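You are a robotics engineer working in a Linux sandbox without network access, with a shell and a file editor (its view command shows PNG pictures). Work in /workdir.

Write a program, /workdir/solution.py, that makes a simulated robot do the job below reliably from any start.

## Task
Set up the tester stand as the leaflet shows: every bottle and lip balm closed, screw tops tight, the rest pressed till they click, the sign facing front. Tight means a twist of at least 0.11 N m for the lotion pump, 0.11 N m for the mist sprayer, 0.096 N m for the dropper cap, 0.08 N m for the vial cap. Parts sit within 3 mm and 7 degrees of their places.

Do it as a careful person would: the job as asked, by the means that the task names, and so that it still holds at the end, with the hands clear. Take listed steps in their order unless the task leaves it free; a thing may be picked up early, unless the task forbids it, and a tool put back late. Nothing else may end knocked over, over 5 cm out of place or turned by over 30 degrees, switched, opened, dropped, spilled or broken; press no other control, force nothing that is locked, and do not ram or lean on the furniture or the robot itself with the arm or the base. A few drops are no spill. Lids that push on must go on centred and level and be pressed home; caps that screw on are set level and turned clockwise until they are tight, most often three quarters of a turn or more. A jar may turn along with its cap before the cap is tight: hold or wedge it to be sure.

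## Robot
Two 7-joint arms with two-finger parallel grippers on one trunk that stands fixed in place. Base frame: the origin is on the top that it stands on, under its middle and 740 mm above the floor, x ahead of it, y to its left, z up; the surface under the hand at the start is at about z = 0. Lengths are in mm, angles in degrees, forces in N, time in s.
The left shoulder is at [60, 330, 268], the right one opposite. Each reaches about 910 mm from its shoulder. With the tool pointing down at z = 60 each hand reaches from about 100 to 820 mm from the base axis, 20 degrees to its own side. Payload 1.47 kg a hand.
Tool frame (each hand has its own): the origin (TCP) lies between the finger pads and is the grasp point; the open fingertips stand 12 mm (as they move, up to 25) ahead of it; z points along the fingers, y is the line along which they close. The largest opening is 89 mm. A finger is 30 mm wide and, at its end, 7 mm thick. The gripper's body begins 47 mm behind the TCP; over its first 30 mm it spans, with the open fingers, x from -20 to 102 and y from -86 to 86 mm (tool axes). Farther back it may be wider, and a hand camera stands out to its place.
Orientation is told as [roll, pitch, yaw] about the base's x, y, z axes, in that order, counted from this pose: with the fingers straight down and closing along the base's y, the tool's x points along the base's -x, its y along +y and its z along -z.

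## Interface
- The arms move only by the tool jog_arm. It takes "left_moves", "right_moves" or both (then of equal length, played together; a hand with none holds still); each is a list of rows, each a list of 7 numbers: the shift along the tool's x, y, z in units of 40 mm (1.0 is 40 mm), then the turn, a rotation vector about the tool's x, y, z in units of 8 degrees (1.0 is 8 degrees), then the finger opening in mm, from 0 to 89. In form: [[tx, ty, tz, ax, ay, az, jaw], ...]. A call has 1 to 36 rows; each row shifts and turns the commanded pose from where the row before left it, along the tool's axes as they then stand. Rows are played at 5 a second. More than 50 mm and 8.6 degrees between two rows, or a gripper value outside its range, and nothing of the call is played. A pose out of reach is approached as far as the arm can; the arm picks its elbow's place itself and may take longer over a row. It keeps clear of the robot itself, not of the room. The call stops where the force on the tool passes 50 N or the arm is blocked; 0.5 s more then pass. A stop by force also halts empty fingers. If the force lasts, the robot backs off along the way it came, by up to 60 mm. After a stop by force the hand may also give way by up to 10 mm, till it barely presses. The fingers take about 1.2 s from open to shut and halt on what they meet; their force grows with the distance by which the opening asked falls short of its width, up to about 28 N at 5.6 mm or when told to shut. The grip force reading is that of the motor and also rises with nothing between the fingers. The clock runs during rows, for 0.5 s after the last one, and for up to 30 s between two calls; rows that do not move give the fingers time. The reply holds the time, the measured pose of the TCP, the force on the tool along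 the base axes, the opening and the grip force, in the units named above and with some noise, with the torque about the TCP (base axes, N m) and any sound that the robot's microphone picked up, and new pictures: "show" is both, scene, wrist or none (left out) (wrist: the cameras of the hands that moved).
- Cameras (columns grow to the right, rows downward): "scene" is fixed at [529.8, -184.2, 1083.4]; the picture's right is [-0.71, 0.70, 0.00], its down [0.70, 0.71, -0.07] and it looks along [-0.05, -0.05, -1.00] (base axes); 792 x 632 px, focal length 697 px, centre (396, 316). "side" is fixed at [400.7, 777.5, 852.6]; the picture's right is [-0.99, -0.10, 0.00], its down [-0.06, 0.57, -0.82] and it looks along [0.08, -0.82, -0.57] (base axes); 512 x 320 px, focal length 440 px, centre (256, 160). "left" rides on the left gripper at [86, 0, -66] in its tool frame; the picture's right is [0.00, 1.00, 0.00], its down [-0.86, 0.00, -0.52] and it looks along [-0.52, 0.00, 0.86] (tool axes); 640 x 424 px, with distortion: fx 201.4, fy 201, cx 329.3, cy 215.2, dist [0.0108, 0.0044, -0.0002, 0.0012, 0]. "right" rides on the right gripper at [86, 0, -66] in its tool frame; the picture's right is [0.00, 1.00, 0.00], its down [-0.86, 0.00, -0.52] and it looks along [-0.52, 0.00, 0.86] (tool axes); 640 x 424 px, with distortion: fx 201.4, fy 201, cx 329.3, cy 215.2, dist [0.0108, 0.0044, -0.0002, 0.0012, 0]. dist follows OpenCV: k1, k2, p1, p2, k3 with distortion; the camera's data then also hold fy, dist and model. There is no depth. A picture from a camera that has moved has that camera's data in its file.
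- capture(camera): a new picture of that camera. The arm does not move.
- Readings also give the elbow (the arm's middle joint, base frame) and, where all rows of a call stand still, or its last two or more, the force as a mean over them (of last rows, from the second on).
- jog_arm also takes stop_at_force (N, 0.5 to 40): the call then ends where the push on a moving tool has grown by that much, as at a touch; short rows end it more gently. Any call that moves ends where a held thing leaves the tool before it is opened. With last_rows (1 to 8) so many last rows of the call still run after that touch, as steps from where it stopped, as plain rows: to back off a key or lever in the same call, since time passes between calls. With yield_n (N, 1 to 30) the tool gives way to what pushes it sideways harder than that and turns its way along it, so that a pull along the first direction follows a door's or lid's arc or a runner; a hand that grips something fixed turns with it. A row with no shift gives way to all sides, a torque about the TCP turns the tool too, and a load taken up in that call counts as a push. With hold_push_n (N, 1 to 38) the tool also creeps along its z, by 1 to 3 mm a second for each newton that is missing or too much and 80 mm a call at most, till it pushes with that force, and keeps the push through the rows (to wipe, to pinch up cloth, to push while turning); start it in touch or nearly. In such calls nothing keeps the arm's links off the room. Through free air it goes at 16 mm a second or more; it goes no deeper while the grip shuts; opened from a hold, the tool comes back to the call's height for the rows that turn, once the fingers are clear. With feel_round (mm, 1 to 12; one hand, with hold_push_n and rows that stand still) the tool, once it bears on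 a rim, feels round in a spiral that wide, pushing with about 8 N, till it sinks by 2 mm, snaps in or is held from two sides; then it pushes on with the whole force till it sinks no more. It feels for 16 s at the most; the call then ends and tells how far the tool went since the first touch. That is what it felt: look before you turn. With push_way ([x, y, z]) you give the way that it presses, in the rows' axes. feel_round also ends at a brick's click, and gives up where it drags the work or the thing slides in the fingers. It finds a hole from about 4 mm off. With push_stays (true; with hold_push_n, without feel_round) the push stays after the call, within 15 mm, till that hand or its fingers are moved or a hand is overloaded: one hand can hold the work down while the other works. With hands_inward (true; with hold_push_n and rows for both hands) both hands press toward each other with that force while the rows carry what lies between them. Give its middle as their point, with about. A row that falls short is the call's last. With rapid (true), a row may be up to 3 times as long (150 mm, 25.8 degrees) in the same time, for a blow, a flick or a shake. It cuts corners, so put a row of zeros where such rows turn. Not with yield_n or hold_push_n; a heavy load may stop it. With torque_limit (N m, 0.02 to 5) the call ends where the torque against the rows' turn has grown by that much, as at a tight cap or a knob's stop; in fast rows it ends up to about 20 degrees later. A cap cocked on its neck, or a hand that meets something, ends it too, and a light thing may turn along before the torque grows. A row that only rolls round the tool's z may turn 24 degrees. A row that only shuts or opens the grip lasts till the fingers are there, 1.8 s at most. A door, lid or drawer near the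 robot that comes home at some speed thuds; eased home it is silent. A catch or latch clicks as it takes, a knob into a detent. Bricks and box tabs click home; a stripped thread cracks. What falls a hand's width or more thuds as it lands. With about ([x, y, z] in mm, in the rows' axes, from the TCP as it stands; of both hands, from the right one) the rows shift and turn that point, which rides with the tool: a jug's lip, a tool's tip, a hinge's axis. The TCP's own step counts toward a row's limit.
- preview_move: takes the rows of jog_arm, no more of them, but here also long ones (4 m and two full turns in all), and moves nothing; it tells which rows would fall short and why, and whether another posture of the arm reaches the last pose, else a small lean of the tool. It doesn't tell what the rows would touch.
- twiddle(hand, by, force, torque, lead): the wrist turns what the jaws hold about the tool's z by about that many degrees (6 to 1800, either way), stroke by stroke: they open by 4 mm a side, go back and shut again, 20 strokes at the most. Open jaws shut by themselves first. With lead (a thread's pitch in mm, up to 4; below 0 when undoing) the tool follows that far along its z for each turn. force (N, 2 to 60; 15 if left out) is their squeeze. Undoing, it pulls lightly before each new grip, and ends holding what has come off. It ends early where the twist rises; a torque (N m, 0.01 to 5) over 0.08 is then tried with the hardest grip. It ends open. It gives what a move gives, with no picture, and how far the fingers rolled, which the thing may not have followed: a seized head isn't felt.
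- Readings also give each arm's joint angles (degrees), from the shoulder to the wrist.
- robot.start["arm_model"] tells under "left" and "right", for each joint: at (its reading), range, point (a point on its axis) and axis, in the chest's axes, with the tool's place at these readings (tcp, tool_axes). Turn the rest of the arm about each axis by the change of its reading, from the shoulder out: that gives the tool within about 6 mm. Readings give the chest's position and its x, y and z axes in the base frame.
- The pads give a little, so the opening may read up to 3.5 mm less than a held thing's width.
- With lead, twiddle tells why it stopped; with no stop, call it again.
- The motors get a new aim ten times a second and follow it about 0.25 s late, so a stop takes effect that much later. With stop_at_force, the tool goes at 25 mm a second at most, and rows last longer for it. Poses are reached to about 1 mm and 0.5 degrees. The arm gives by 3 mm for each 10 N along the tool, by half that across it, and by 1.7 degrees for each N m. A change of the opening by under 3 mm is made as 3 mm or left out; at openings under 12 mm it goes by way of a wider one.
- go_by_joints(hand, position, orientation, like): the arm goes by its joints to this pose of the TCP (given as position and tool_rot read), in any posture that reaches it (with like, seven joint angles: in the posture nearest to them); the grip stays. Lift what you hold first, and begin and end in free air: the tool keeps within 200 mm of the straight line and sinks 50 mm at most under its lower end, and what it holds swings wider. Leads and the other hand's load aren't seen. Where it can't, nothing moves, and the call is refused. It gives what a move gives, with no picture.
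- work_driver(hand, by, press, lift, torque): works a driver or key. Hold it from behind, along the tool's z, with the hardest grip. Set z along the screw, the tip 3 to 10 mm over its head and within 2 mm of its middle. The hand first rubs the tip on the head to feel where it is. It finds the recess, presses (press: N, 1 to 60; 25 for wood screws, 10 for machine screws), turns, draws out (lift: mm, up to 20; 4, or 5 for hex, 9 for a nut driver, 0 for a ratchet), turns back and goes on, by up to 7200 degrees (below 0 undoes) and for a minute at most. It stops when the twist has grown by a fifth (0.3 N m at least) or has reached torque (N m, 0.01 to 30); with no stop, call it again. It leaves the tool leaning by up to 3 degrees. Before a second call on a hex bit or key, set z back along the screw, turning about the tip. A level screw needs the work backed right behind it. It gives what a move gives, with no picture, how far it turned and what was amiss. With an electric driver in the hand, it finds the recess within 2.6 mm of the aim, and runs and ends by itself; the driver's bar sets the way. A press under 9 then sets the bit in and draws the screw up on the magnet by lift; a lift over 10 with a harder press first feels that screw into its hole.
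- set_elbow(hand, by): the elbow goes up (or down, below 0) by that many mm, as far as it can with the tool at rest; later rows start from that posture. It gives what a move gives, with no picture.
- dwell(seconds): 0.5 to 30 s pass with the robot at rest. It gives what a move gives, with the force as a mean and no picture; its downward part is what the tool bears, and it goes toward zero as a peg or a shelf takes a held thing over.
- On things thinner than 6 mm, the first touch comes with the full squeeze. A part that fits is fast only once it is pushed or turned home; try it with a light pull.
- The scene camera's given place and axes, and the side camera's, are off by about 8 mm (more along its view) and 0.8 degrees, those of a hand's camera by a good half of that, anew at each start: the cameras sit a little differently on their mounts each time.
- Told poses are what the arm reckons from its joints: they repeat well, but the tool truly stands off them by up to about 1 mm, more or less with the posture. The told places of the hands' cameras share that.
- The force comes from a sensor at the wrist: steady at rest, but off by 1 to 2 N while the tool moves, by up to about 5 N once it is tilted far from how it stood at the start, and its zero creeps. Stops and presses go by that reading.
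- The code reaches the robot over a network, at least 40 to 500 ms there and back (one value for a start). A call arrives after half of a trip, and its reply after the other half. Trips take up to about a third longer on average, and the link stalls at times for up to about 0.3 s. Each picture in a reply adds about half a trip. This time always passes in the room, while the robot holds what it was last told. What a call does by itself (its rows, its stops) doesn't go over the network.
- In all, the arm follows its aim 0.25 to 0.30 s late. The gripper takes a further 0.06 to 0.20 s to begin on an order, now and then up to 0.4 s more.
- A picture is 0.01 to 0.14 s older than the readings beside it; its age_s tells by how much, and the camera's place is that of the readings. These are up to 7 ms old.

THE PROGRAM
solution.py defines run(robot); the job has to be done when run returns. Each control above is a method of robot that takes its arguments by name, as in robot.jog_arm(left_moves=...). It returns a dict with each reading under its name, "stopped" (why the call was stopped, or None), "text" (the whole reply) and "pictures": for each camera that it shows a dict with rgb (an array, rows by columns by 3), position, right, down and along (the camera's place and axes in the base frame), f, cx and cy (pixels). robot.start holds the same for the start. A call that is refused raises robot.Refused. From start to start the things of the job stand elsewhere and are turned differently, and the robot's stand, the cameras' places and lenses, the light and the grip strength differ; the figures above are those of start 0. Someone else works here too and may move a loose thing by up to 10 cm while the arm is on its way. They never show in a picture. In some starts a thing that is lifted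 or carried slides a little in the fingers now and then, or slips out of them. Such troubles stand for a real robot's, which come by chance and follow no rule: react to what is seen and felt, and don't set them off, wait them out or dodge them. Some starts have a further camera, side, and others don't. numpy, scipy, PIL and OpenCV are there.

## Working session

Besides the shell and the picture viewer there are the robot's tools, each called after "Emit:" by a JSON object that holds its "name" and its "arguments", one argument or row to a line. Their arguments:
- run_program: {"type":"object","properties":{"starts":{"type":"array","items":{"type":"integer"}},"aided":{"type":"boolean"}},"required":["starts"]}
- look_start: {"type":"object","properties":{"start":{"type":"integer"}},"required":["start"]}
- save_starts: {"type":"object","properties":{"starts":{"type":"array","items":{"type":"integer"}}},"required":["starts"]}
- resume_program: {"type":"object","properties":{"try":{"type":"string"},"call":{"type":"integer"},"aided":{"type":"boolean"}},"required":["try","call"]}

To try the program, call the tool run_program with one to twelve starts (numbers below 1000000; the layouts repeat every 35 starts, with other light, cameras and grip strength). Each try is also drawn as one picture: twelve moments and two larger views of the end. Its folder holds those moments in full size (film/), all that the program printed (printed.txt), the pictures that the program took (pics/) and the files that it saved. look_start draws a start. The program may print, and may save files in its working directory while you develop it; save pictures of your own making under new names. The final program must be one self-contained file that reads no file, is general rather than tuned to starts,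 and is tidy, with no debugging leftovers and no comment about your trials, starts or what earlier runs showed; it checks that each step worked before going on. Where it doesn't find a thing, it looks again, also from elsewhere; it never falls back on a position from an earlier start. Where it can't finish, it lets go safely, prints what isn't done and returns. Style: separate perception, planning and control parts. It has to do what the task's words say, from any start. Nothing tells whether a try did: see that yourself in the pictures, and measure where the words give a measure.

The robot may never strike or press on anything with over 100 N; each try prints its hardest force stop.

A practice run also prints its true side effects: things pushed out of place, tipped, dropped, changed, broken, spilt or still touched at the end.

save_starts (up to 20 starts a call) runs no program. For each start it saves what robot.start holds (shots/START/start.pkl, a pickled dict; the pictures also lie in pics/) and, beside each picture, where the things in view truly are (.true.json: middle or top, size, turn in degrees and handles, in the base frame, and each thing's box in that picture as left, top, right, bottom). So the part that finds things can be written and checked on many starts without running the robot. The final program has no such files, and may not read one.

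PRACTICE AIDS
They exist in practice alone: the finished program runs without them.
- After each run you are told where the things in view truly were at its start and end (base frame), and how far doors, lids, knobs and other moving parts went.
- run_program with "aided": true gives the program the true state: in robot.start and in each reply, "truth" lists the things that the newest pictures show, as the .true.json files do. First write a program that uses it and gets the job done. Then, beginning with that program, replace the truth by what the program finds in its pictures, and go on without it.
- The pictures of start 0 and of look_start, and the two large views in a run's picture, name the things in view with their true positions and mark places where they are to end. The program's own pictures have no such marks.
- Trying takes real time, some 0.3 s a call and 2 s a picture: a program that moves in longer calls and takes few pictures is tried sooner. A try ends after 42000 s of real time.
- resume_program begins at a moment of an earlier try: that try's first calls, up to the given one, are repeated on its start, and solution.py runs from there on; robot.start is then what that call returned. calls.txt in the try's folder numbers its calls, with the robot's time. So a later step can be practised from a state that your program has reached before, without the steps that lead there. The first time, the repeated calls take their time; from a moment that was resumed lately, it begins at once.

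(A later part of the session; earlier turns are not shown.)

```bash
cd /workdir/dev; cat src/h_skills.py src/i_job.py; cat build.py harness.py
```

```text
from g_scout import *
# ======================================================================================================================
# CONTROL: taking, setting, screwing and pressing
# ======================================================================================================================


class Skills:
    """What a hand does with one part. Each skill checks its own result and raises Trouble where that is amiss."""

    NEAR = 28.0                                  # the height above a grip from which the last look is taken
    LEAD, TURNING_PUSH, HARDEST_PRESS = 3.0, 17.0, 42.0

    def __init__(self, rig):
        self.rig = rig

    @property
    def world(self):
        return self.rig.world

    def sight(self, views, name):
        """Corrects a loose part's pose from new views, and makes sure that it has not been moved away."""
        world, kind = self.world, KINDS[name]
        pose = world.parts[name]
        fit = fit_part(views, kind, pose, world_screens(world, name), spread_of(kind, pose))
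        last = fit_part(views[-1:], kind, fit.pose, world_screens(world, name), np.full(6, 0.1), reaches=(1.3,))
        print("SIGHT", name, f"{fit.share:.2f} {last.share:.2f} n{last.count} d{fit.doubt:.2f}", carry(fit.pose, UP * kind.middle) - world.middle(name))  # DEBUG
        if last.count > 15 and last.share < 0.35:
            raise Trouble(f"the {name} is no longer where it was")
        world.parts[name] = fit.pose

    def grip_pose(self, name, transfer):
        """Where the tool has to be to take a part as planned, now that its pose is known better."""
        kind, pose = KINDS[name], self.world.parts[name]
        low = tool_for(transfer.pick.low, transfer.hold, pose, keep_heading=kind.length > 0)
        return shifted(low, UP * max(floor_at(self.world, kind, pose) - pad_bottom(low, kind.width), 0))

    def pick(self, hand, name, transfer):
        rig, world, kind, stroke = self.rig, self.world, KINDS[name], transfer.pick
        rig.approach(hand, stroke)
        views = [rig.view(hand.side)]
        self.sight(views, name)
        hand.glide(shifted(self.grip_pose(name, transfer), UP * self.NEAR))
        views.append(rig.view(hand.side))
        self.sight(views, name)
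        low = self.grip_pose(name, transfer)
        if not np.isfinite(rig.room(hand).hand_cost(shifted(low, UP * 0.5)[None], stroke.opening)[0]):
            raise Trouble(f"there is no room for the fingers at the {name}")
        hand.glide(shifted(low, UP * (self.NEAR - 6)))
        if hand.feel_down(low, pace=3.0, force=4.0) > 2.5:
            raise Trouble(f"the fingers met something on their way down to the {name}")
        hand.set_jaw(0)
        if not hand.grips(kind):
            width = hand.width
            hand.set_jaw(stroke.opening)
            raise Trouble(f"the fingers closed to {width:.0f} mm where the {name} should be")
        source = world.parts.pop(name)
        hand.held, hand.hold = kind, between_jaws(kind, np.linalg.inv(hand.pose) @ source)
        hand.rise()
        self.check_grip(hand)
        spread = np.minimum(HELD_SPREAD, [0.5, 9, 9, 9, 9, 9] if is_lying(source) else [9, 9, 0.5, 9, 9, 9])
        self.measure_hold(hand, [self.in_hand(hand, rig.view(hand.side))], spread)

    def check_grip(self, hand):
        """Makes sure that the part is still between the fingers."""
        if not hand.grips(hand.held):
            name, hand.held = hand.held.name, None
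            self.world.missing.add(name)
            raise Trouble(f"the {name} slipped out of the fingers")

    @staticmethod
    def in_hand(hand, view):
        return view.seen_from(hand.pose, hand_screens(np.eye(4), hand.width))

    @staticmethod
    def measure_hold(hand, views, spread=HELD_SPREAD):
        fit = fit_hold(views, hand.held, hand.hold, spread)
        print("HOLD", f"{fit.share:.2f} n{fit.count} d{fit.doubt:.2f}", fit.pose[:3, 3] - hand.hold[:3, 3], f"{angle_between(fit.pose[:3, 2], hand.hold[:3, 2]):.1f}")  # DEBUG
        hand.hold = fit.pose

    def let_go(self, hand, opening):
        """Opens the fingers on a part that rests on something, and withdraws."""
        self.world.parts[hand.held.name] = hand.pose @ hand.hold
        hand.held = None
        hand.set_jaw(opening)
        hand.rise()

    def lay_down(self, hand, stroke, pose):
        """Leaves the held part loose, at about that pose."""
        kind = hand.held
        self.rig.approach(hand, stroke)
        self.check_grip(hand)
        low = tool_for(stroke.low, hand.hold, pose, keep_heading=kind.length > 0)
        hand.move(shifted(low, UP * 12), pace=5.0, stop_at_force=4.0)
        if not hand.stopped:
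            hand.feel_down(shifted(low, -UP * 5))
        self.let_go(hand, stroke.opening)

    def aim(self, hand, stroke):
        """Looks past the held part at its place. Returns the tool pose that sets it there."""
        rig, world, kind = self.rig, self.world, hand.held
        low = tool_for(stroke.low, hand.hold, resting_place(world, kind.name), keep_heading=kind.length > 0)
        depth = entry_depth(kind)
        rim = carry(resting_place(world, kind.name), ring(kind.width / 2, depth, 12))

        def screens_at(pose):
            return (hand_screens(pose, hand.width) + part_screens(kind, pose @ hand.hold) + world_screens(world, kind.on))

        views, held = [], []
        for pose in plan_peeks(hand.arm, rig.room(hand), hand.joints, shifted(low, UP * (depth + 8)), hand.opening,
                               hand.load, rim, screens_at):
            hand.glide(pose)
            self.check_grip(hand)
            views.append(rig.view(hand.side))
            held.append(self.in_hand(hand, views[-1]))
        self.measure_hold(hand, held)
        if kind.on:
            self.measure_seated(views, kind.on)
        else:
            self.measure_stand(views)
        return tool_for(low, hand.hold, resting_place(world, kind.name), keep_heading=kind.length > 0)

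    def measure_stand(self, views):
        stand, share = fit_stand(views, self.world.stand, world_screens(self.world))
        print("STAND", f"{share:.2f}", stand[:3, 3] - self.world.stand[:3, 3])  # DEBUG
        if share < 0.3:
            raise Trouble("the stand is not where it was")
        self.world.stand = stand

    def measure_seated(self, views, name):
        fit = fit_seated(views, self.world, name)
        print("SEATED", name, f"{fit.share:.2f} n{fit.count} d{fit.doubt:.2f}", fit.pose[:3, 3] - self.world.parts[name][:3, 3], carry(np.linalg.inv(self.world.stand), fit.pose[:3, 3]))  # DEBUG
        if fit.share < 0.3:
            raise Trouble(f"the {name} is not seen in its place")
        self.world.parts[name] = fit.pose

    def insert(self, hand, low):
        """Lowers the held part till it rests in its place. Where it meets a rim, it tries again a little to the side."""
        kind = hand.held
        depth, slack = entry_depth(kind), max(0.45 * engagement(kind), 2.5)
        hand.glide(shifted(low, UP * (depth + 6)))
        for offset in [np.zeros(3), *ring(0.9, 0, 6), *ring(1.8, 0, 9)]:
            aim = shifted(low, offset)
            if offset.any():
                hand.glide(shifted(aim, UP * (hand.height - low[2, 3] + 2.5)), pace=2.0)
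            if hand.height - low[2, 3] > 20:
                hand.feel_down(shifted(aim, UP * 18), pace=1.8)
            if not hand.stopped:
                hand.feel_down(shifted(aim, -UP * 6))
            self.check_grip(hand)
            gap = hand.height - low[2, 3]
            print("INSERT", kind.name, offset, f"gap {gap:.1f} foot {(hand.pose @ hand.hold)[2, 3]:.1f}")  # DEBUG
            if not hand.stopped:
                raise Trouble(f"the {kind.name} found nothing to rest on")
            if gap < slack:
                return
        raise Trouble(f"the {kind.name} does not go into its place")

    def set_in_place(self, hand, stroke):
        rig, world, name = self.rig, self.world, hand.held.name
        rig.approach(hand, stroke)
        self.check_grip(hand)
        low = self.aim(hand, stroke)
        kind = KINDS[name]
        if (pad_bottom(low, kind.width) < resting_place(world, name)[2, 3] + kind.reach - 2.5
                or not np.isfinite(rig.room(hand).hand_cost(shifted(low, UP * 2.5)[None], stroke.opening)[0])):
            raise Trouble(f"the {name} has shifted too far in the fingers")
        clicks = hand.clicks
        self.insert(hand, low)
        self.let_go(hand, stroke.opening)
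        world.parts[name] = resting_place(world, name)
        world.seated.add(name)
        if hand.clicks > clicks and not kind.twist or not kind.on:
            self.mark_closed(name)
        try:
            self.measure_seated([rig.view(hand.side)], name)
        except Trouble:
            self.mark_lost(name)
            raise

    def mark_closed(self, name):
        self.world.parts[name] = shifted(self.world.parts[name], -UP * KINDS[name].travel)
        self.world.closed.add(name)

    def mark_lost(self, name):
        self.world.seated.discard(name)
        self.world.closed.discard(name)
        self.world.missing.add(name)

    def come_over(self, hand, name, stroke):
        """Brings the empty hand over a part in the stand. Returns the stroke's low pose, corrected by a look."""
        before = self.world.parts[name][:3, 3]
        self.rig.approach(hand, stroke)
        hand.glide(shifted(stroke.low, UP * self.NEAR))
        self.measure_seated([self.rig.view(hand.side)], name)
        return shifted(stroke.low, (self.world.parts[name][:3, 3] - before) * [1, 1, 0])

    def screw(self, hand, name):
        """Turns a top till the twist is well over what it needs, pushing down so that its bottle stays put."""
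        kind, world = KINDS[name], self.world
        stroke, arc = plan_turning(hand.arm, self.rig.room(hand), kind, world.parts[name], hand.joints)
        low, turned = self.come_over(hand, name, stroke), 0.0
        hand.glide(shifted(low, UP * (self.NEAR - 4)))
        if hand.feel_down(low, pace=3.0, force=4.0) > 2.5:
            raise Trouble(f"the fingers met something on their way down to the {name}")
        while turned < 1300:
            tare = hand.force
            hand.set_jaw(0)
            if not hand.grips(kind):
                raise Trouble(f"the fingers do not find the {name}")
            push = self.TURNING_PUSH + 5 * (turned > 850)
            for share in (0.6, 1.0):
                hand.bear_down(share * push, tare)
            turned += hand.roll(arc, self.LEAD, pace=6.0, torque_limit=1.5 * kind.twist)
            tight = bool(hand.stopped)
            hand.ease_off()
            print("SCREW", name, round(turned), f"sunk {low[2, 3] - hand.height:.1f}", tight)  # DEBUG
            hand.set_jaw(stroke.opening)
            if tight:
                hand.rise()
                return self.mark_closed(name)
            hand.glide(shifted(low, -UP * min(self.LEAD * turned / 360, kind.travel)) @ upright(np.zeros(3), arc / 2))
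            hand.glide(shifted(low, -UP * min(self.LEAD * turned / 360, kind.travel)))
        raise Trouble(f"the {name} does not get tight")

    def press(self, hand, name):
        """Presses a top with the shut fingertips, harder and harder, till it clicks."""
        kind, world = KINDS[name], self.world
        stroke = plan_pressing(hand.arm, self.rig.room(hand, [name]), kind, world.parts[name], hand.joints)
        low = self.come_over(hand, name, stroke)
        hand.glide(shifted(low, UP * 6), rest=2)
        tare, clicks = hand.force, hand.clicks
        first = hand.feel_down(shifted(low, -UP * 8)) - 8
        if not hand.stopped:
            self.mark_lost(name)
            raise Trouble(f"the fingertips do not find the {name}")
        for force in np.arange(10.0, self.HARDEST_PRESS + 1, 8.0):
            if hand.clicks == clicks:
                hand.bear_down(force, tare)
        hand.ease_off()
        hand.move(shifted(low, UP * (first + 1)))  # DEBUG
        last = hand.feel_down(shifted(low, -UP * 10)) - 10  # DEBUG
        print("PRESS", name, f"first {first:.1f} last {last:.1f} top {hand.height - fingertip(0):.1f}", hand.clicks - clicks)  # DEBUG
        hand.rise()
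        if hand.clicks == clicks:
            raise Trouble(f"the {name} does not click")
        self.mark_closed(name)
from h_skills import *
# ======================================================================================================================
# THE JOB
# ======================================================================================================================


class Job:
    """The leaflet's steps, in its order."""

    TRIES, AWKWARD = 4, 45.0

    def __init__(self, robot):
        self.rig = Rig(robot)
        self.scout, self.skills = Scout(self.rig), Skills(self.rig)
        self.way_back = None                     # the stroke and the pose with which the held part was taken

    @property
    def world(self):
        return self.rig.world

    def plan(self, name, source):
        """How the right hand would take a part from source to its place."""
        hand = self.rig.right
        room = self.rig.room(hand, [name], [(name, source), (name, resting_place(self.world, name))])
        return plan_setting(hand.arm, room, name, hand.joints, source)

    def take(self, hand, name, transfer):
        d = lambda st: (round(azimuth(st.low[:3, 0]) - 135), round(np.degrees(np.arcsin(st.low[2, 0]))), st.opening, round(st.cost, 1))  # DEBUG
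        print("PLAN", name, f"{transfer.cost:.1f}", transfer.hold[:3, 3], d(transfer.pick), d(transfer.place))  # DEBUG
        self.way_back = transfer.pick, self.world.parts[name]
        self.skills.pick(hand, name, transfer)

    def stage(self, name):
        """Moves a part to where, and turns it to how, it can be taken to its place."""
        def cost_onward(pose):
            transfer = self.plan(name, pose)
            return transfer.cost if transfer else np.inf

        hand = self.rig.right
        staging = plan_staging(hand.arm, self.rig.room(hand), name, hand.joints, cost_onward)
        if not staging:
            raise Trouble(f"the {name} cannot be taken where it is")
        transfer, pose = staging
        self.take(hand, name, transfer)
        self.skills.lay_down(hand, transfer.place, pose)

    def fetch_and_set(self, name):
        hand = self.rig.right
        for _ in range(3):
            self.scout.locate(hand, name)
            transfer = self.plan(name, self.world.parts[name])
            if transfer:
                self.take(hand, name, transfer)
                return self.skills.set_in_place(hand, transfer.place)
            self.stage(name)
        raise Trouble(f"no way is found to bring the {name} to its place")

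    def let_go_safely(self):
        """Puts back what a hand holds, and brings both hands into free air."""
        for hand in (self.rig.left, self.rig.right):
            hand.ease_off()
            try:
                if hand.held:
                    self.skills.lay_down(hand, *self.way_back)
            except Trouble as trouble:
                print(f"Putting back: {trouble}.")
            if not hand.held and hand.rise_to is not None and hand.jaw == 0 and hand.width > 5:
                hand.set_jaw(hand.width + 9)
            hand.rise()

    def do_step(self, name):
        world, kind, hand = self.world, KINDS[name], self.rig.right
        for _ in range(self.TRIES):
            if name in world.closed or kind.on and kind.on not in world.closed:
                return
            try:
                print("STEP", name)  # DEBUG
                if name not in world.seated:
                    self.fetch_and_set(name)
                if name not in world.closed:
                    (self.skills.screw if kind.twist else self.skills.press)(hand, name)
            except Trouble as trouble:
                print(f"Trouble: {trouble}.")
                self.let_go_safely()

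    def carry_out(self):
        self.scout.survey()
        for name in KINDS:
            self.do_step(name)
        self.rig.park(self.rig.right)


def run(robot):
    job = Job(robot)
    try:
        job.carry_out()
    except (Trouble, robot.Refused) as trouble:
        print(f"Giving up: {trouble}.")
        job.let_go_safely()
    undone = [name for name in KINDS if not job.world or name not in job.world.closed]
    print("Not done: " + ", ".join(undone) + "." if undone else "The stand is set up.")
"""python build.py [final]: concatenates src into /workdir/solution.py (with logging and DEBUG lines unless final)."""
import sys,re
order='a_geometry b_robot c_things d_vision d2_parts d3_search d4_judge e_planning f_control g_scout h_skills i_job'.split()
final='final' in sys.argv;out=[]
for n in order:
    t=open(f'/workdir/dev/src/{n}.py').read()
    t=re.sub(r'^from \w+ import \*\n','',t,flags=re.M)
    if final: t=''.join(l for l in t.splitlines(True) if not l.rstrip().endswith('# DEBUG'))
    out.append(t.rstrip('\n'))
s='\n\n\n'.join(out)+'\n'
if not final:
    s+='''

_run = run
def run(robot):
    import sys, traceback, time
    sys.path.insert(0, "/workdir/dev")
    import harness
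    r = harness.Logged(robot)
    try:
        _run(r)
    except Exception:
        traceback.print_exc(file=r.out)
    print("CPU", round(time.process_time()), "WALL", round(time.time() - r.t0), "calls", r.n)
    sys.stdout = r.real
    print("".join(l for l in open("out.txt") if l.startswith(("Trouble", "Not done", "The stand", "Giving", "CPU", "Traceback", "Putting")))[-700:])
'''
open('/workdir/solution.py','w').write(s);print(len(s.splitlines()),'lines')
"""Development only: logs every robot call and keeps the pictures."""
import sys,time,pickle,re,os,json,numpy as np
sys.path.insert(0,'/workdir/dev/src')
np.set_printoptions(precision=1,suppress=True,linewidth=220)
def f(v,n=1): return '['+','.join(f'{x:.{n}f}' for x in v)+']'
class Logged:
    def __init__(s,robot,quiet=True):
        s._r=robot;s.start=robot.start;s.Refused=robot.Refused;s.n=0;s.t0=time.time();s.last=robot.start
        s.out=open('out.txt','w',buffering=1);s.pk=open('pics.pkl','wb');s.real=sys.stdout
        if quiet: sys.stdout=s.out
        pickle.dump(('start',{k:v for k,v in robot.start.items() if k!='pictures'}),s.pk)
        for c,p in robot.start.get('pictures',{}).items(): s.keep(c,p)
    def keep(s,c,p):
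        pickle.dump(('pic',s.n,c,{k:v for k,v in p.items() if k!='rgb'},{k:v for k,v in s.last.items() if k.startswith(('left_','right_','truth'))}),s.pk);s.pk.flush()
    def __getattr__(s,name):
        fn=getattr(s._r,name)
        def call(**kw):
            s.n+=1
            try: r=fn(**kw)
            except s._r.Refused as e:
                print(f'#{s.n} {name} REFUSED',e,str(kw)[:400],file=s.out);raise
            if 'left_position' in r: s.last=r
            if 'truth' in r: s.last=dict(s.last,truth=r['truth'])
            for c,p in (r.get('pictures') or {}).items(): s.keep(c,p)
            if name=='capture': print(f'#{s.n} pic {kw["camera"]}',file=s.out);return r
            if name=='preview_move': return r
            hs=[kw['hand']] if 'hand' in kw else [h for h in('left','right') if h+'_moves' in kw] or ['right']
            o={k:v for k,v in kw.items() if k not in('hand','left_moves','right_moves','position','orientation','like')}
            for h in hs:
                ex=[l for l in r['text'].split('\n') if l.strip() and not l.startswith(('t:','left_','right_','chest')) and 'joints allow a turn' not in l and not l.startswith(('hardest press','stops so far'))]
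                ex=' | '.join(ex);ex=ex.replace('the force on the tool changed by as much as was asked','touch');ex=re.sub(r"; the commanded pose[^|]*","",ex);ex=re.sub(r"stopped in row (\d+) \(\w+ hand\):",r"STOP\1",ex)
                rows=kw.get(h+'_moves');dq=f" dq{np.abs(np.array(kw['like'])-r[h+'_joint angles']).max():.0f} q{f(r[h+'_joint angles'],0)}" if 'like' in kw else ''
                print(f"#{s.n} {r['t']:.0f}s {h[0].upper()} {'jog%d'%len(rows) if rows else name[:7]}{dq} {o or ''} p{f(r[h+'_position'])} r{f(r[h+'_tool_rot'],0)} F{f(r[h+'_contact_force'])} M{f(r[h+'_moment'],3)} w{r[h+'_grip_width']} g{r[h+'_grip_force']:.0f} {ex}",file=s.out)
            return r
        return call
def load(run):
    """pictures of a run: list of dicts with rgb, n, name, reading"""
    import cv2,glob
    d=sorted(glob.glob(f'/workdir/runs/{run}*'))[0] if not run.startswith('/') else run
    out=[];fh=open(d+'/pics.pkl','rb');files=sorted(glob.glob(d+'/pics/*.png'),key=lambda x:int(x.split('/')[-1].split('_')[0]))
    by={}
    for x in files: by.setdefault(x.split('_')[-1][:-4],[]).append(x)
    while True:
        try: e=pickle.load(fh)
        except EOFError: break
        if e[0]=='pic':
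            _,n,c,p,r=e;p.update(n=n,name=c,reading=r,file=by[c].pop(0));p['rgb']=cv2.imread(p['file'])[:,:,::-1].copy();out.append(p)
    return out
```

```bash
cd /workdir/dev; cat cal3.py; cat rl.py; cat dryjob.py; cat dry.py; ls /workdir/runs | tail -20; ls
```

```text
from rl import *
np.set_printoptions(precision=2)
for run in ['023','020_start0','020_start2','020_start12','020_start20','020_start21']:
    R=Run(run);ns=[n for n in R.ns if R.P[n]['name'] in arms];V=[R.view(n) for n in ns[:8]];F=[v.seen_from(v.tool,Screens()) for v in V]
    st=spot_stand(V);ls=[R.lens['left'],R.lens['right']];st,sh=fit_stand(V,st,Screens(),(15,15,.3,2),(10,7,5,4,3,2,1.5),ls,F);l0=R.lens['right'].copy();s0=st
    W=[R.view(n) for n in ns[8:75]];st,sh=fit_stand(V+W,st,Screens(),(15,15,.3,2),(4,3,2,1.5,1.5),ls,F*max(1,len(W)//8))
    print(run,len(W),'lens',R.lens['right'],'d',(R.lens['right']-l0)[:6],st[:3,3],s0[:3,3])
    pickle.dump((st,R.lens),open(f'/tmp/cal{run}.pkl','wb'))
"""Development only: views of a full run, with the log."""
from harness import *
from i_job import *
from mont import mont
from ds import draw,arms
def toolof(r,h='right'): return make_pose(Rotation.from_euler("xyz",r[h+'_tool_rot'],degrees=True).as_matrix()@tool_axes(180.,0.),r[h+'_position'])
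class Run:
    def __init__(s,run,keep=None):
        import glob
        s.dir=sorted(glob.glob(f'/workdir/runs/{run}*'))[0];s.lens={c:np.zeros(10) for c in('left','right','scene','side')};s.P={}
        fh=open(s.dir+'/pics.pkl','rb');files=sorted(glob.glob(s.dir+'/pics/*.png'),key=lambda x:int(x.split('/')[-1].split('_')[0]));by={};s.states={}
        for x in files: by.setdefault(x.split('_')[-1][:-4],[]).append(x)
        while True:
            try: e=pickle.load(fh)
            except EOFError: break
            if e[0]=='pic' and by.get(e[2]):
                _,n,c,p,r=e;p.update(n=n,name=c,reading=r,file=by[c].pop(0))
                if n: s.P[n]=p
            if e[0]=='state': s.states[e[1]]=e[2]
        s.log=open(s.dir+'/out.txt').read().split('\n');s.ns=sorted(s.P)
    def view(s,n):
        p=dict(s.P[n]);p['rgb']=cv2.imread(p['file'])[:,:,::-1].copy();r=p['reading'];sc=Screens();name=p['name']
        for h,a in arms.items():
            sc+=arm_screens(a,np.array(r[h+'_joint angles']),h!=name)
            if h==name: sc+=hand_screens(toolof(r,h),r[h+'_grip_width'])
        v=View(p,s.lens[name],sc);v.n=n;v.name=name;v.reading=r
        if name in arms: v.tool=toolof(r,name);v.width=r[name+'_grip_width']
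        return v
    def before(s,word,count=1):
        """[(log line, picture numbers just before it)]"""
        out=[];pics=[]
        for l in s.log:
            m=re.match(r'#(\d+) pic',l)
            if m: pics.append(int(m.group(1)))
            elif l.startswith(word): out.append((l,pics[-count:]))
        return out
"""Development only: python dryjob.py seed layouts... plans whole jobs on made-up headings."""
from harness import *
from i_job import *
from dry import Fake
import collections
NAMES={'header sign':'sign','wide clear cover':'wide cover','slim clear cover':'slim cover'}
def layout(i,seed):
    rng=np.random.default_rng(1000*seed+i);T=json.load(open(f'/workdir/shots/{i}/pics/000_scene.true.json'))['things']
    for c in('left','right','side'):
        f=f'/workdir/shots/{i}/pics/000_{c}.true.json'
        if os.path.exists(f): T+=[t for t in json.load(open(f))['things'] if all(np.linalg.norm(np.array(t['centre'])-u['centre'])>8 for u in T)]
    st=upright([480.4,-296.9,0] if i in(1,14,25,31) else [515.5,-332,0],135);w=World(st,st@upright([30,231,0],-2.5));tubes=[f'{c} tube' for c in COLOURS];rng.shuffle(tubes)
    w.parts['sign']=st@upright([0,119.5,8]);inv=np.linalg.inv(st)
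    def clear(n,pose,gap):
        sk=carry(pose,KINDS[n].skin(5));loc=carry(inv,sk)
        if (outside(loc,(-130,130,-75,75))<gap).any() or any((np.hypot(loc[:,0]-x,loc[:,1]-y)<r+gap).any() for x,y,r,*_ in POSTS): return False
        return all(nearest(sk[:,:2],carry(p,KINDS[m].skin(5))[:,:2])>gap for m,p in w.parts.items())
    later=[]
    for t in T:
        n=NAMES.get(t['name'],t['name']);n=tubes.pop() if n=='lip balm tube' and tubes else n
        if n not in KINDS or n=='sign': continue
        k=KINDS[n];c=np.array(t['centre'],float)
        if t['tilt']<10: w.parts[n]=upright([c[0],c[1],c[2]-k.height/2])
        elif t['tilt']>170: w.parts[n]=along(c+UP*k.height/2,-UP)
        else: later.append((n,c,t['tilt']))
    for n,c,tilt in later:
        for j in range(60):
            a=direction(rng.uniform(0,360),90-tilt);pose=along(c-a*KINDS[n].height/2,a)
            if clear(n,pose,8-j/6): break
        w.parts[n]=pose
    for n in KINDS:
        while n not in w.parts:
            k=KINDS[n];u=np.array([rng.uniform(164,400) if k.on else rng.uniform(-340,100),rng.uniform(-160,175 if k.on else 100),0]);p=carry(st,u);p[2]=w.ground(p)
            a=direction(rng.uniform(0,360));pose=upright(p) if k.stands and n not in('vial cap','slim cover') else along(p+UP*k.width/2-a*k.middle,a)
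            if abs(outside(u,MAT))>12 and clear(n,pose,10): w.parts[n]=pose
    return w
class DrySkills(Skills):
    def sight(s,*a): pass
    def measure_seated(s,*a): pass
    def measure_hold(s,*a): pass
    def in_hand(s,*a): pass
    def check_grip(s,*a): pass
    def check_way_up(s,*a): pass
    def measure_stand(s,*a): pass
    def insert(s,hand,low): hand.move(low)
    def lay_down(s,hand,stroke,pose):
        n=hand.held.name;Skills.lay_down(s,hand,stroke,pose);s.world.parts[n]=pose
    def screw(s,hand,name):
        st,arc=plan_turning(hand.arm,s.rig.room(hand),KINDS[name],s.world.parts[name],hand.joints);s.come_over(hand,name,st);hand.rise();s.mark_closed(name);print('ARC',name,arc,round(st.cost,1))
    def press(s,hand,name):
        st=plan_pressing(hand.arm,s.rig.room(hand,[name]),KINDS[name],s.world.parts[name],hand.joints);s.come_over(hand,name,st);hand.rise();s.mark_closed(name)
def dryjob(w,only=None):
    robot=Fake({'left':np.array([51.1,-4.4,4.1,99.1,.4,85.3,-124.9]),'right':np.array([-72.5,-22.3,44.2,121.2,15.8,75.7,145.5])})
    Hand.grips=lambda s,k:(s.robot.w.__setitem__(s.side,k.width),s.reading.__setitem__(s.side+'_grip_width',k.width),True)[2]
    job=Job(robot);job.rig.world=w;job.skills=DrySkills(job.rig);job.rig.view=lambda c:None;job.scout.find=lambda *a:None;job.TRIES=2
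    job.rig.park(job.rig.left)
    for n in KINDS:
        if only and n not in only and n not in w.closed:
            if list(KINDS).index(n)<max(map(list(KINDS).index,only)): w.parts[n]=w.home(n);w.seated.add(n);w.closed.add(n)
            continue
        job.do_step(n)
    return job
if __name__=='__main__':
    import io,contextlib
    for i in sys.argv[2:]:
        w=layout(int(i),int(sys.argv[1]));t=time.process_time();buf=io.StringIO();p0=dict(w.parts)
        with contextlib.redirect_stdout(buf): job=dryjob(w)
        L=buf.getvalue().split('\n');open(f'/tmp/dry{i}.txt','w').write(buf.getvalue())
        plans=collections.Counter(re.match(r'PLAN (\D+) ',l).group(1) for l in L if l.startswith('PLAN'))
        dear=[re.match(r'PLAN (\D+ [\d.]+)',l).group(1) for l in L if l.startswith('PLAN') and float(re.match(r'PLAN \D+ ([\d.]+)',l).group(1))>20]
        print(i,f'{time.process_time()-t:.0f}s','undone',[n for n in KINDS if n not in w.closed],'staged',[n for n,c in plans.items() if c>1],'dear',dear,dict(collections.Counter(l[:70] for l in L if l.startswith(('Trouble','!!!','A view','Putting')))),[l for l in L if l.startswith('ARC') and ' 180 ' not in l],flush=True)
"""Development only: python dry.py RUN runs solution.py on a kinematic stand-in from the end of that run."""
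import sys,os,runpy,re;sys.path.insert(0,'/workdir/dev')
from harness import *
from b_robot import *
class Fake:
    class Refused(Exception):pass
    def __init__(s,q):
        s.q=q;s.w={'left':45.,'right':45.};s.arm={h:Arm(h) for h in q};s.start=s.rd()
    def rd(s):
        r={'t':0,'stopped':None,'text':'','pictures':{}}
        for h in s.q:
            T=s.arm[h].tool(s.q[h]);r.update({h+'_position':T[:3,3],h+'_tool_rot':roll_pitch_yaw(T[:3,:3]@tool_axes(180.,0.).T),h+'_joint angles':s.q[h],h+'_grip_width':s.w[h],h+'_grip_force':0,h+'_contact_force':[0,0,0],h+'_moment':[0,0,0]})
        return r
    def go_by_joints(s,hand,position,orientation,like): s.q[hand]=np.array(like);return s.rd()
    def dwell(s,**k):return s.rd()
    def twiddle(s,**k):return s.rd()
    def capture(s,camera):return{'pictures':{camera:{}}}
    def jog_arm(s,**k):
        for h in s.q:
            if h+'_moves' not in k:continue
            T=s.arm[h].tool(s.q[h]);P=[];assert 1<=len(k[h+'_moves'])<=36
            for r in k[h+'_moves']:
                r=np.array(r);assert np.linalg.norm(r[:3])*40<=50 and np.linalg.norm(r[3:6])*8<=(24 if np.abs(r[:5]).max()<1e-6 else 8.6),r
                T=T@make_pose(Rotation.from_rotvec(r[3:6]*8,degrees=True).as_matrix(),r[:3]*40);P.append(T);s.w[h]=r[6] or 20
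            tr,ok=s.arm[h].follow(s.q[h][None],P);s.q[h]=tr[0,-1]
            if not ok[0] or s.arm[h].slack(tr).min()<0:print('!!! jog leaves the reach',s.q[h])
        return s.rd()
if __name__=='__main__':
    r=load(sys.argv[1]);r=[p for p in r if p['n']<=(int(sys.argv[2]) if len(sys.argv)>2 else 1e9)][-1]['reading'];os.chdir('/tmp')
    try: runpy.run_path('/workdir/solution.py')['run'](Fake({h:np.array(r[h+'_joint angles']) for h in('left','right')}))
    finally:
        sys.stdout=sys.__stdout__;print(''.join(l[:200].rstrip()+'\n' for l in open('out.txt') if not l.startswith('#')))
009_start0
010_start0
011_start0
012_start0
013_start0
014_start0
015_start0
016_start0
017_start0
018_start0
019_start0
020_start0
020_start12
020_start2
020_start20
020_start21
020_start30
021_start0
022_start0
023_start0
__pycache__
armfit.py
build.py
cal1.py
cal2.py
cal3.py
collect.py
dry.py
drycollect.py
dryjob.py
ds.py
exp.py
harness.py
lg.sh
measure.py
mont.py
old
out.txt
pics.pkl
prof.py
rect.py
rl.py
show.py
src
t1.py
t2.py
t3.py
tclose.py
tposes.py
tsearch.py
v1.py
v10.py
v2.py
v3.py
v4.py
v5.py
v6.py
v7.py
v8.py
v9.py
xk.py
xv.py
```

```bash
cd /workdir; grep -v '^#' runs/023_start0/out.txt | cut -c1-200 | head -150
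```

```text
SURVEY 0.8440029433406917 set() {'sign': [0.0, 120.0, 106.0, 0], 'lotion bottle': [-190.0, 85.0, 66.0, 1], 'lotion pump': [280.0, -71.0, 22.0, 91], 'slim cover': [381.0, 130.0, 13.0, 87], 'dropper cap
STEP lotion bottle
LOCATE lotion bottle set() [-189.6   84.9   65.5] [-0.2  0.2 -0.3] [-0.0, 0.0, 1.0]
PLAN lotion bottle 2.9 [ 0.  -0.1 68.9] (-295, 0, 58, np.float64(1.7)) (-295, 0, 58, np.float64(1.2))
SIGHT lotion bottle 0.93 0.93 n190 d0.72 [-0.6  0.6  0.2]
SIGHT lotion bottle 0.74 0.64 n281 d0.41 [ 0.4 -0.1  0. ]
HOLD 0.64 n270 d0.43 [-2.  -0.3  0.5] 0.9
HOLD 0.74 n538 d0.32 [-0.4 -0.   1.3] 1.5
STAND 0.71 [-0.4  0.8 -0.3]
INSERT lotion bottle [0. 0. 0.] gap -0.9 foot 32.8
SEATED lotion bottle 0.90 n146 d0.77 [-0.4 -1.5  0.3] [-92.8  17.7  34.3]
STEP mist bottle
LOCATE mist bottle set() [-260.6   84.9   57.3] [ 0.4  0.  -0.8] [0.0, 0.0, 1.0]
PLAN mist bottle 2.9 [-0.2  0.1 61.4] (-115, 0, 52, np.float64(1.3)) (-125, 0, 52, np.float64(1.7))
SIGHT mist bottle 0.89 0.88 n171 d0.77 [ 0.3 -0.4 -0.3]
SIGHT mist bottle 0.78 0.80 n246 d0.43 [-0.4 -0.2  0.4]
HOLD 0.81 n227 d0.42 [-0.3  0.6  0.3] 0.7
HOLD 0.73 n490 d0.36 [-0.6  0.4  0.7] 0.5
STAND 0.70 [ 0.2 -0.8 -0. ]
INSERT mist bottle [0. 0. 0.] gap 13.7 foot 47.4
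INSERT mist bottle [0.9 0.  0. ] gap 15.7 foot 49.4
INSERT mist bottle [0.5 0.8 0. ] gap 14.3 foot 48.0
INSERT mist bottle [-0.4  0.8  0. ] gap 14.1 foot 47.8
INSERT mist bottle [-0.9  0.   0. ] gap 13.7 foot 47.4
INSERT mist bottle [-0.5 -0.8  0. ] gap 13.7 foot 47.4
INSERT mist bottle [ 0.5 -0.8  0. ] gap 14.8 foot 48.5
INSERT mist bottle [1.8 0.  0. ] gap 15.4 foot 49.1
INSERT mist bottle [1.4 1.2 0. ] gap 15.3 foot 49.0
INSERT mist bottle [0.3 1.8 0. ] gap 14.3 foot 48.0
INSERT mist bottle [-0.9  1.6  0. ] gap 13.9 foot 47.6
INSERT mist bottle [-1.7  0.6  0. ] gap 13.4 foot 47.1
INSERT mist bottle [-1.7 -0.6  0. ] gap 12.3 foot 46.0
INSERT mist bottle [-0.9 -1.6  0. ] gap -0.6 foot 33.1
SEATED mist bottle 0.84 n130 d0.79 [ 0.  -0.3 -0.1] [-24.2  16.6  33.9]
STEP serum bottle
LOCATE serum bottle set() [-319.7   84.6   43.1] [ 0.1  0.8 -0.5] [-0.0, 0.0, 1.0]
PLAN serum bottle 3.7 [-0.1  0.1 49.3] (-75, 0, 46, np.float64(1.6)) (-45, 0, 46, np.float64(2.1))
SIGHT serum bottle 0.78 0.80 n155 d0.82 [-0.3 -2.5 -0.2]
SIGHT serum bottle 0.68 0.60 n207 d0.56 [-0.3 -0.1 -0.2]
HOLD 0.74 n190 d0.48 [ 1.2  0.5 -0.1] 0.3
HOLD 0.67 n377 d0.45 [ 0.4 -0.3 -0.7] 0.7
STAND 0.83 [0.4 0.5 0.1]
INSERT serum bottle [0. 0. 0.] gap 13.5 foot 47.3
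INSERT serum bottle [0.9 0.  0. ] gap 13.9 foot 47.7
INSERT serum bottle [0.5 0.8 0. ] gap 15.8 foot 49.6
INSERT serum bottle [-0.4  0.8  0. ] gap 14.2 foot 48.0
INSERT serum bottle [-0.9  0.   0. ] gap 15.1 foot 48.9
INSERT serum bottle [-0.5 -0.8  0. ] gap 13.9 foot 47.7
INSERT serum bottle [ 0.5 -0.8  0. ] gap 13.7 foot 47.5
INSERT serum bottle [1.8 0.  0. ] gap 15.2 foot 49.0
INSERT serum bottle [1.4 1.2 0. ] gap 16.0 foot 49.8
INSERT serum bottle [0.3 1.8 0. ] gap 15.8 foot 49.6
INSERT serum bottle [-0.9  1.6  0. ] gap 16.0 foot 49.8
INSERT serum bottle [-1.7  0.6  0. ] gap 14.4 foot 48.2
INSERT serum bottle [-1.7 -0.6  0. ] gap 14.7 foot 48.5
INSERT serum bottle [-0.9 -1.6  0. ] gap 13.8 foot 47.7
INSERT serum bottle [ 0.3 -1.8  0. ] gap 0.0 foot 33.8
SEATED serum bottle 0.79 n117 d0.82 [ 0.6 -0.2 -0. ] [39.4 16.1 34. ]
STEP scent vial
LOCATE scent vial set() [  12.3 -153.4   46.8] [-0.6  0.3 -0.9] [-0.01, 0.0, 1.0]
PLAN scent vial 2.8 [ 0.   0.3 52. ] (-55, 0, 39, np.float64(1.1)) (-75, 0, 39, np.float64(1.6))
SIGHT scent vial 0.69 0.69 n147 d0.85 [-0.4 -1.1 -0.1]
SIGHT scent vial 0.59 0.57 n194 d0.59 [-0.4 -0.  -0.4]
HOLD 0.55 n176 d0.60 [-1.1  0.1  0. ] 0.5
HOLD 0.71 n388 d0.58 [ 0.3  0.4 -0.1] 0.2
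STAND 0.70 [ 0.3 -0.3  0.1]
INSERT scent vial [0. 0. 0.] gap 13.7 foot 47.6
INSERT scent vial [0.9 0.  0. ] gap 14.5 foot 48.3
INSERT scent vial [0.5 0.8 0. ] gap 15.0 foot 48.8
INSERT scent vial [-0.4  0.8  0. ] gap 14.5 foot 48.3
INSERT scent vial [-0.9  0.   0. ] gap 13.1 foot 46.9
INSERT scent vial [-0.5 -0.8  0. ] gap 13.6 foot 47.5
INSERT scent vial [ 0.5 -0.8  0. ] gap 13.6 foot 47.4
INSERT scent vial [1.8 0.  0. ] gap 14.8 foot 48.6
INSERT scent vial [1.4 1.2 0. ] gap 15.3 foot 49.1
INSERT scent vial [0.3 1.8 0. ] gap 15.2 foot 49.1
INSERT scent vial [-0.9  1.6  0. ] gap 14.8 foot 48.7
INSERT scent vial [-1.7  0.6  0. ] gap 14.0 foot 47.8
INSERT scent vial [-1.7 -0.6  0. ] gap 13.2 foot 47.1
INSERT scent vial [-0.9 -1.6  0. ] gap -0.8 foot 33.0
SEATED scent vial 0.72 n113 d0.86 [-0.3  0.6  0. ] [98.7 16.2 34. ]
STEP lotion pump
LOCATE lotion pump set() [273.5 -72.9  21.2] [ 6.4 -3.5 -0.6] [0.46, 0.89, 0.02]
PLAN lotion pump 5.3 [-80.    0.   20.3] (-72, 1, 39, np.float64(4.6)) (-45, 0, 45, np.float64(0.4))
SIGHT lotion pump 0.86 0.87 n273 d0.90 [-0.3 -1.4 -2.1]
SIGHT lotion pump 0.71 0.58 n310 d0.67 [-0.2 -0.1  0.3]
HOLD 0.79 n296 d0.74 [-2.9  0.9  3.8] 2.4
LOCATE lotion pump set() [ 153.9 -153.2   21.7] [-1.1  3.8  2.8] [0.01, 1.0, -0.02]
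PLAN lotion pump 5.4 [-83.3   0.   33.7] (-45, -11, 45, np.float64(0.4)) (-225, 80, 45, np.float64(2.1))
SIGHT lotion pump 0.87 0.87 n279 d0.91 [ 0.1 -1.8 -2.7]
SIGHT lotion pump 0.76 0.70 n304 d0.63 [0.1 0.4 0.7]
HOLD 0.85 n285 d0.68 [-2.3  0.6 -0.3] 0.2
Trouble: the right arm finds no free way.
STEP lotion pump
LOCATE lotion pump set() [ 156.9 -154.6   21.1] [-0.4  3.5  0.6] [0.01, 1.0, 0.01]
PLAN lotion pump 7.1 [-84.2  -0.   27. ] (-45, -5, 45, np.float64(1.1)) (-225, 85, 45, np.float64(3.3))
SIGHT lotion pump 0.86 0.86 n273 d0.91 [ 0.  -1.6 -2.4]
SIGHT lotion pump 0.54 0.28 n303 d0.70 [-0.1 -0.2 -0.2]
Trouble: the lotion pump is no longer where it was.
STEP lotion pump
LOCATE lotion pump set() [ 158.8 -155.2   22.1] [-0.9  3.5  3.4] [0.01, 1.0, 0.01]
PLAN lotion pump 6.4 [-84.2  -0.   27. ] (-45, -4, 45, np.float64(0.4)) (-225, 85, 45, np.float64(3.3))
SIGHT lotion pump 0.85 0.86 n273 d1.15 [ 0.6 -2.4 -2. ]
SIGHT lotion pump 0.80 0.77 n305 d0.62 [ 0.  -0.2  0.4]
HOLD 0.70 n282 d0.66 [-1.9  0.8 -1.8] 1.4
HOLD 0.64 n564 d0.53 [-1.3  0.1  0.9] 0.4
SEATED lotion bottle 0.87 n161 d0.79 [ 0.6 -0.5 -0. ] [-92.5  17.9  34.2]
Trouble: the lotion pump has shifted too far in the fingers.
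STEP lotion pump
LOCATE lotion pump set() [ 161.5 -157.9   21.8] [-0.6  4.3  2.5] [0.01, 1.0, -0.01]
PLAN lotion pump 6.4 [-84.2   0.   27. ] (-45, -5, 45, np.float64(0.4)) (-225, 85, 45, np.float64(3.2))
SIGHT lotion pump 0.84 0.85 n273 d1.02 [ 0.2 -1.2 -2.2]
SIGHT lotion pump 0.78 0.72 n305 d0.63 [-0.   0.2  0.7]
HOLD 0.74 n285 d0.66 [-1.9  0.3 -0.6] 0.6
HOLD 0.68 n582 d0.54 [-1.3  0.4  1.3] 0.4
SEATED lotion bottle 0.79 n187 d0.75 [-0.3  0.6 -0.2] [-91.8  17.6  34. ]
Trouble: the lotion pump has shifted too far in the fingers.
STEP mist sprayer
LOCATE mist sprayer {'dropper cap'} [252.5  89.6  77.2] [ 0.1  0.5 -0.1] [0.0, -0.0, 1.0]
PLAN mist sprayer 5.5 [36.9 -0.1 77.2] (-95, -25, 42, np.float64(2.0)) (-35, -25, 42, np.float64(1.7))
SIGHT mist sprayer 0.57 0.60 n166 d0.90 [-0.3 -0.5 -0.4]
SIGHT mist sprayer 0.60 0.56 n236 d0.32 [-1.  -1.  -0.7]
HOLD 0.75 n318 d0.56 [ 3.6  0.9 -2.4] 6.3
HOLD 0.76 n623 d0.38 [-1.9 -0.7  1.1] 1.7
SEATED mist bottle 0.86 n268 d0.45 [ 0.9 -0.1  0.2] [-24.5  16.6  33.9]
Trouble: the mist sprayer has shifted too far in the fingers.
STEP mist sprayer
LOCATE mist sprayer set() [252.3  89.3  76.7] [  0.6   0.5 -25.1] [0.0, -0.0, 1.0]
PLAN mist sprayer 5.4 [36.8 -0.1 77.3] (-95, -25, 42, np.float64(1.9)) (-35, -25, 42, np.float64(1.7))
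SIGHT mist sprayer 0.57 0.57 n166 d0.90 [-0.1 -0.8 -0.3]
SIGHT mist sprayer 0.61 0.58 n236 d0.36 [-0.7 -0.6 -0.1]
HOLD 0.74 n313 d0.59 [ 3.7  0.8 -2.8] 6.7
HOLD 0.74 n620 d0.36 [-1.3 -0.5  1.2] 1.2
SEATED mist bottle 0.86 n260 d0.49 [ 0.2 -0.9 -0.6] [-25.3  17.1  33.2]
Trouble: the mist sprayer has shifted too far in the fingers.
STEP mist sprayer
LOCATE mist sprayer {'dropper cap'} [253.2  89.9  76.8] [  0.4   1.  -22.3] [-0.0, -0.0, 1.0]
PLAN mist sprayer 5.4 [37.  -0.  77.2] (-95, -25, 42, np.float64(1.9)) (-35, -25, 42, np.float64(1.7))
SIGHT mist sprayer 0.57 0.56 n165 d0.90 [-0.4 -0.4 -0.4]
SIGHT mist sprayer 0.58 0.52 n236 d0.33 [-0.9 -0.8 -0.2]
HOLD 0.61 n312 d0.57 [ 0.3  1.1 -0.1] 0.7
HOLD 0.59 n612 d0.45 [-1.6 -0.9  0.8] 0.6
SEATED mist bottle 0.88 n251 d0.51 [-0.4  0.7  0.3] [-24.5  17.   33.5]
Trouble: the mist sprayer has shifted too far in the fingers.
STEP mist sprayer
LOCATE mist sprayer {'dropper cap'} [252.2  91.1  77.3] [ 0.4 -0.4 -9.3] [-0.0, 0.0, 1.0]
PLAN mist sprayer 5.4 [-36.9  -0.   77.2] (-285, 25, 42, np.float64(1.8)) (-225, 25, 42, np.float64(1.7))
SIGHT mist sprayer 0.72 0.72 n138 d0.80 [-0.   0.4 -0.1]
SIGHT mist sprayer 0.67 0.77 n201 d0.70 [ 0.7  0.8 -0.4]
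HOLD 0.74 n229 d0.48 [-1.1 -0.7 -0.4] 1.0
```

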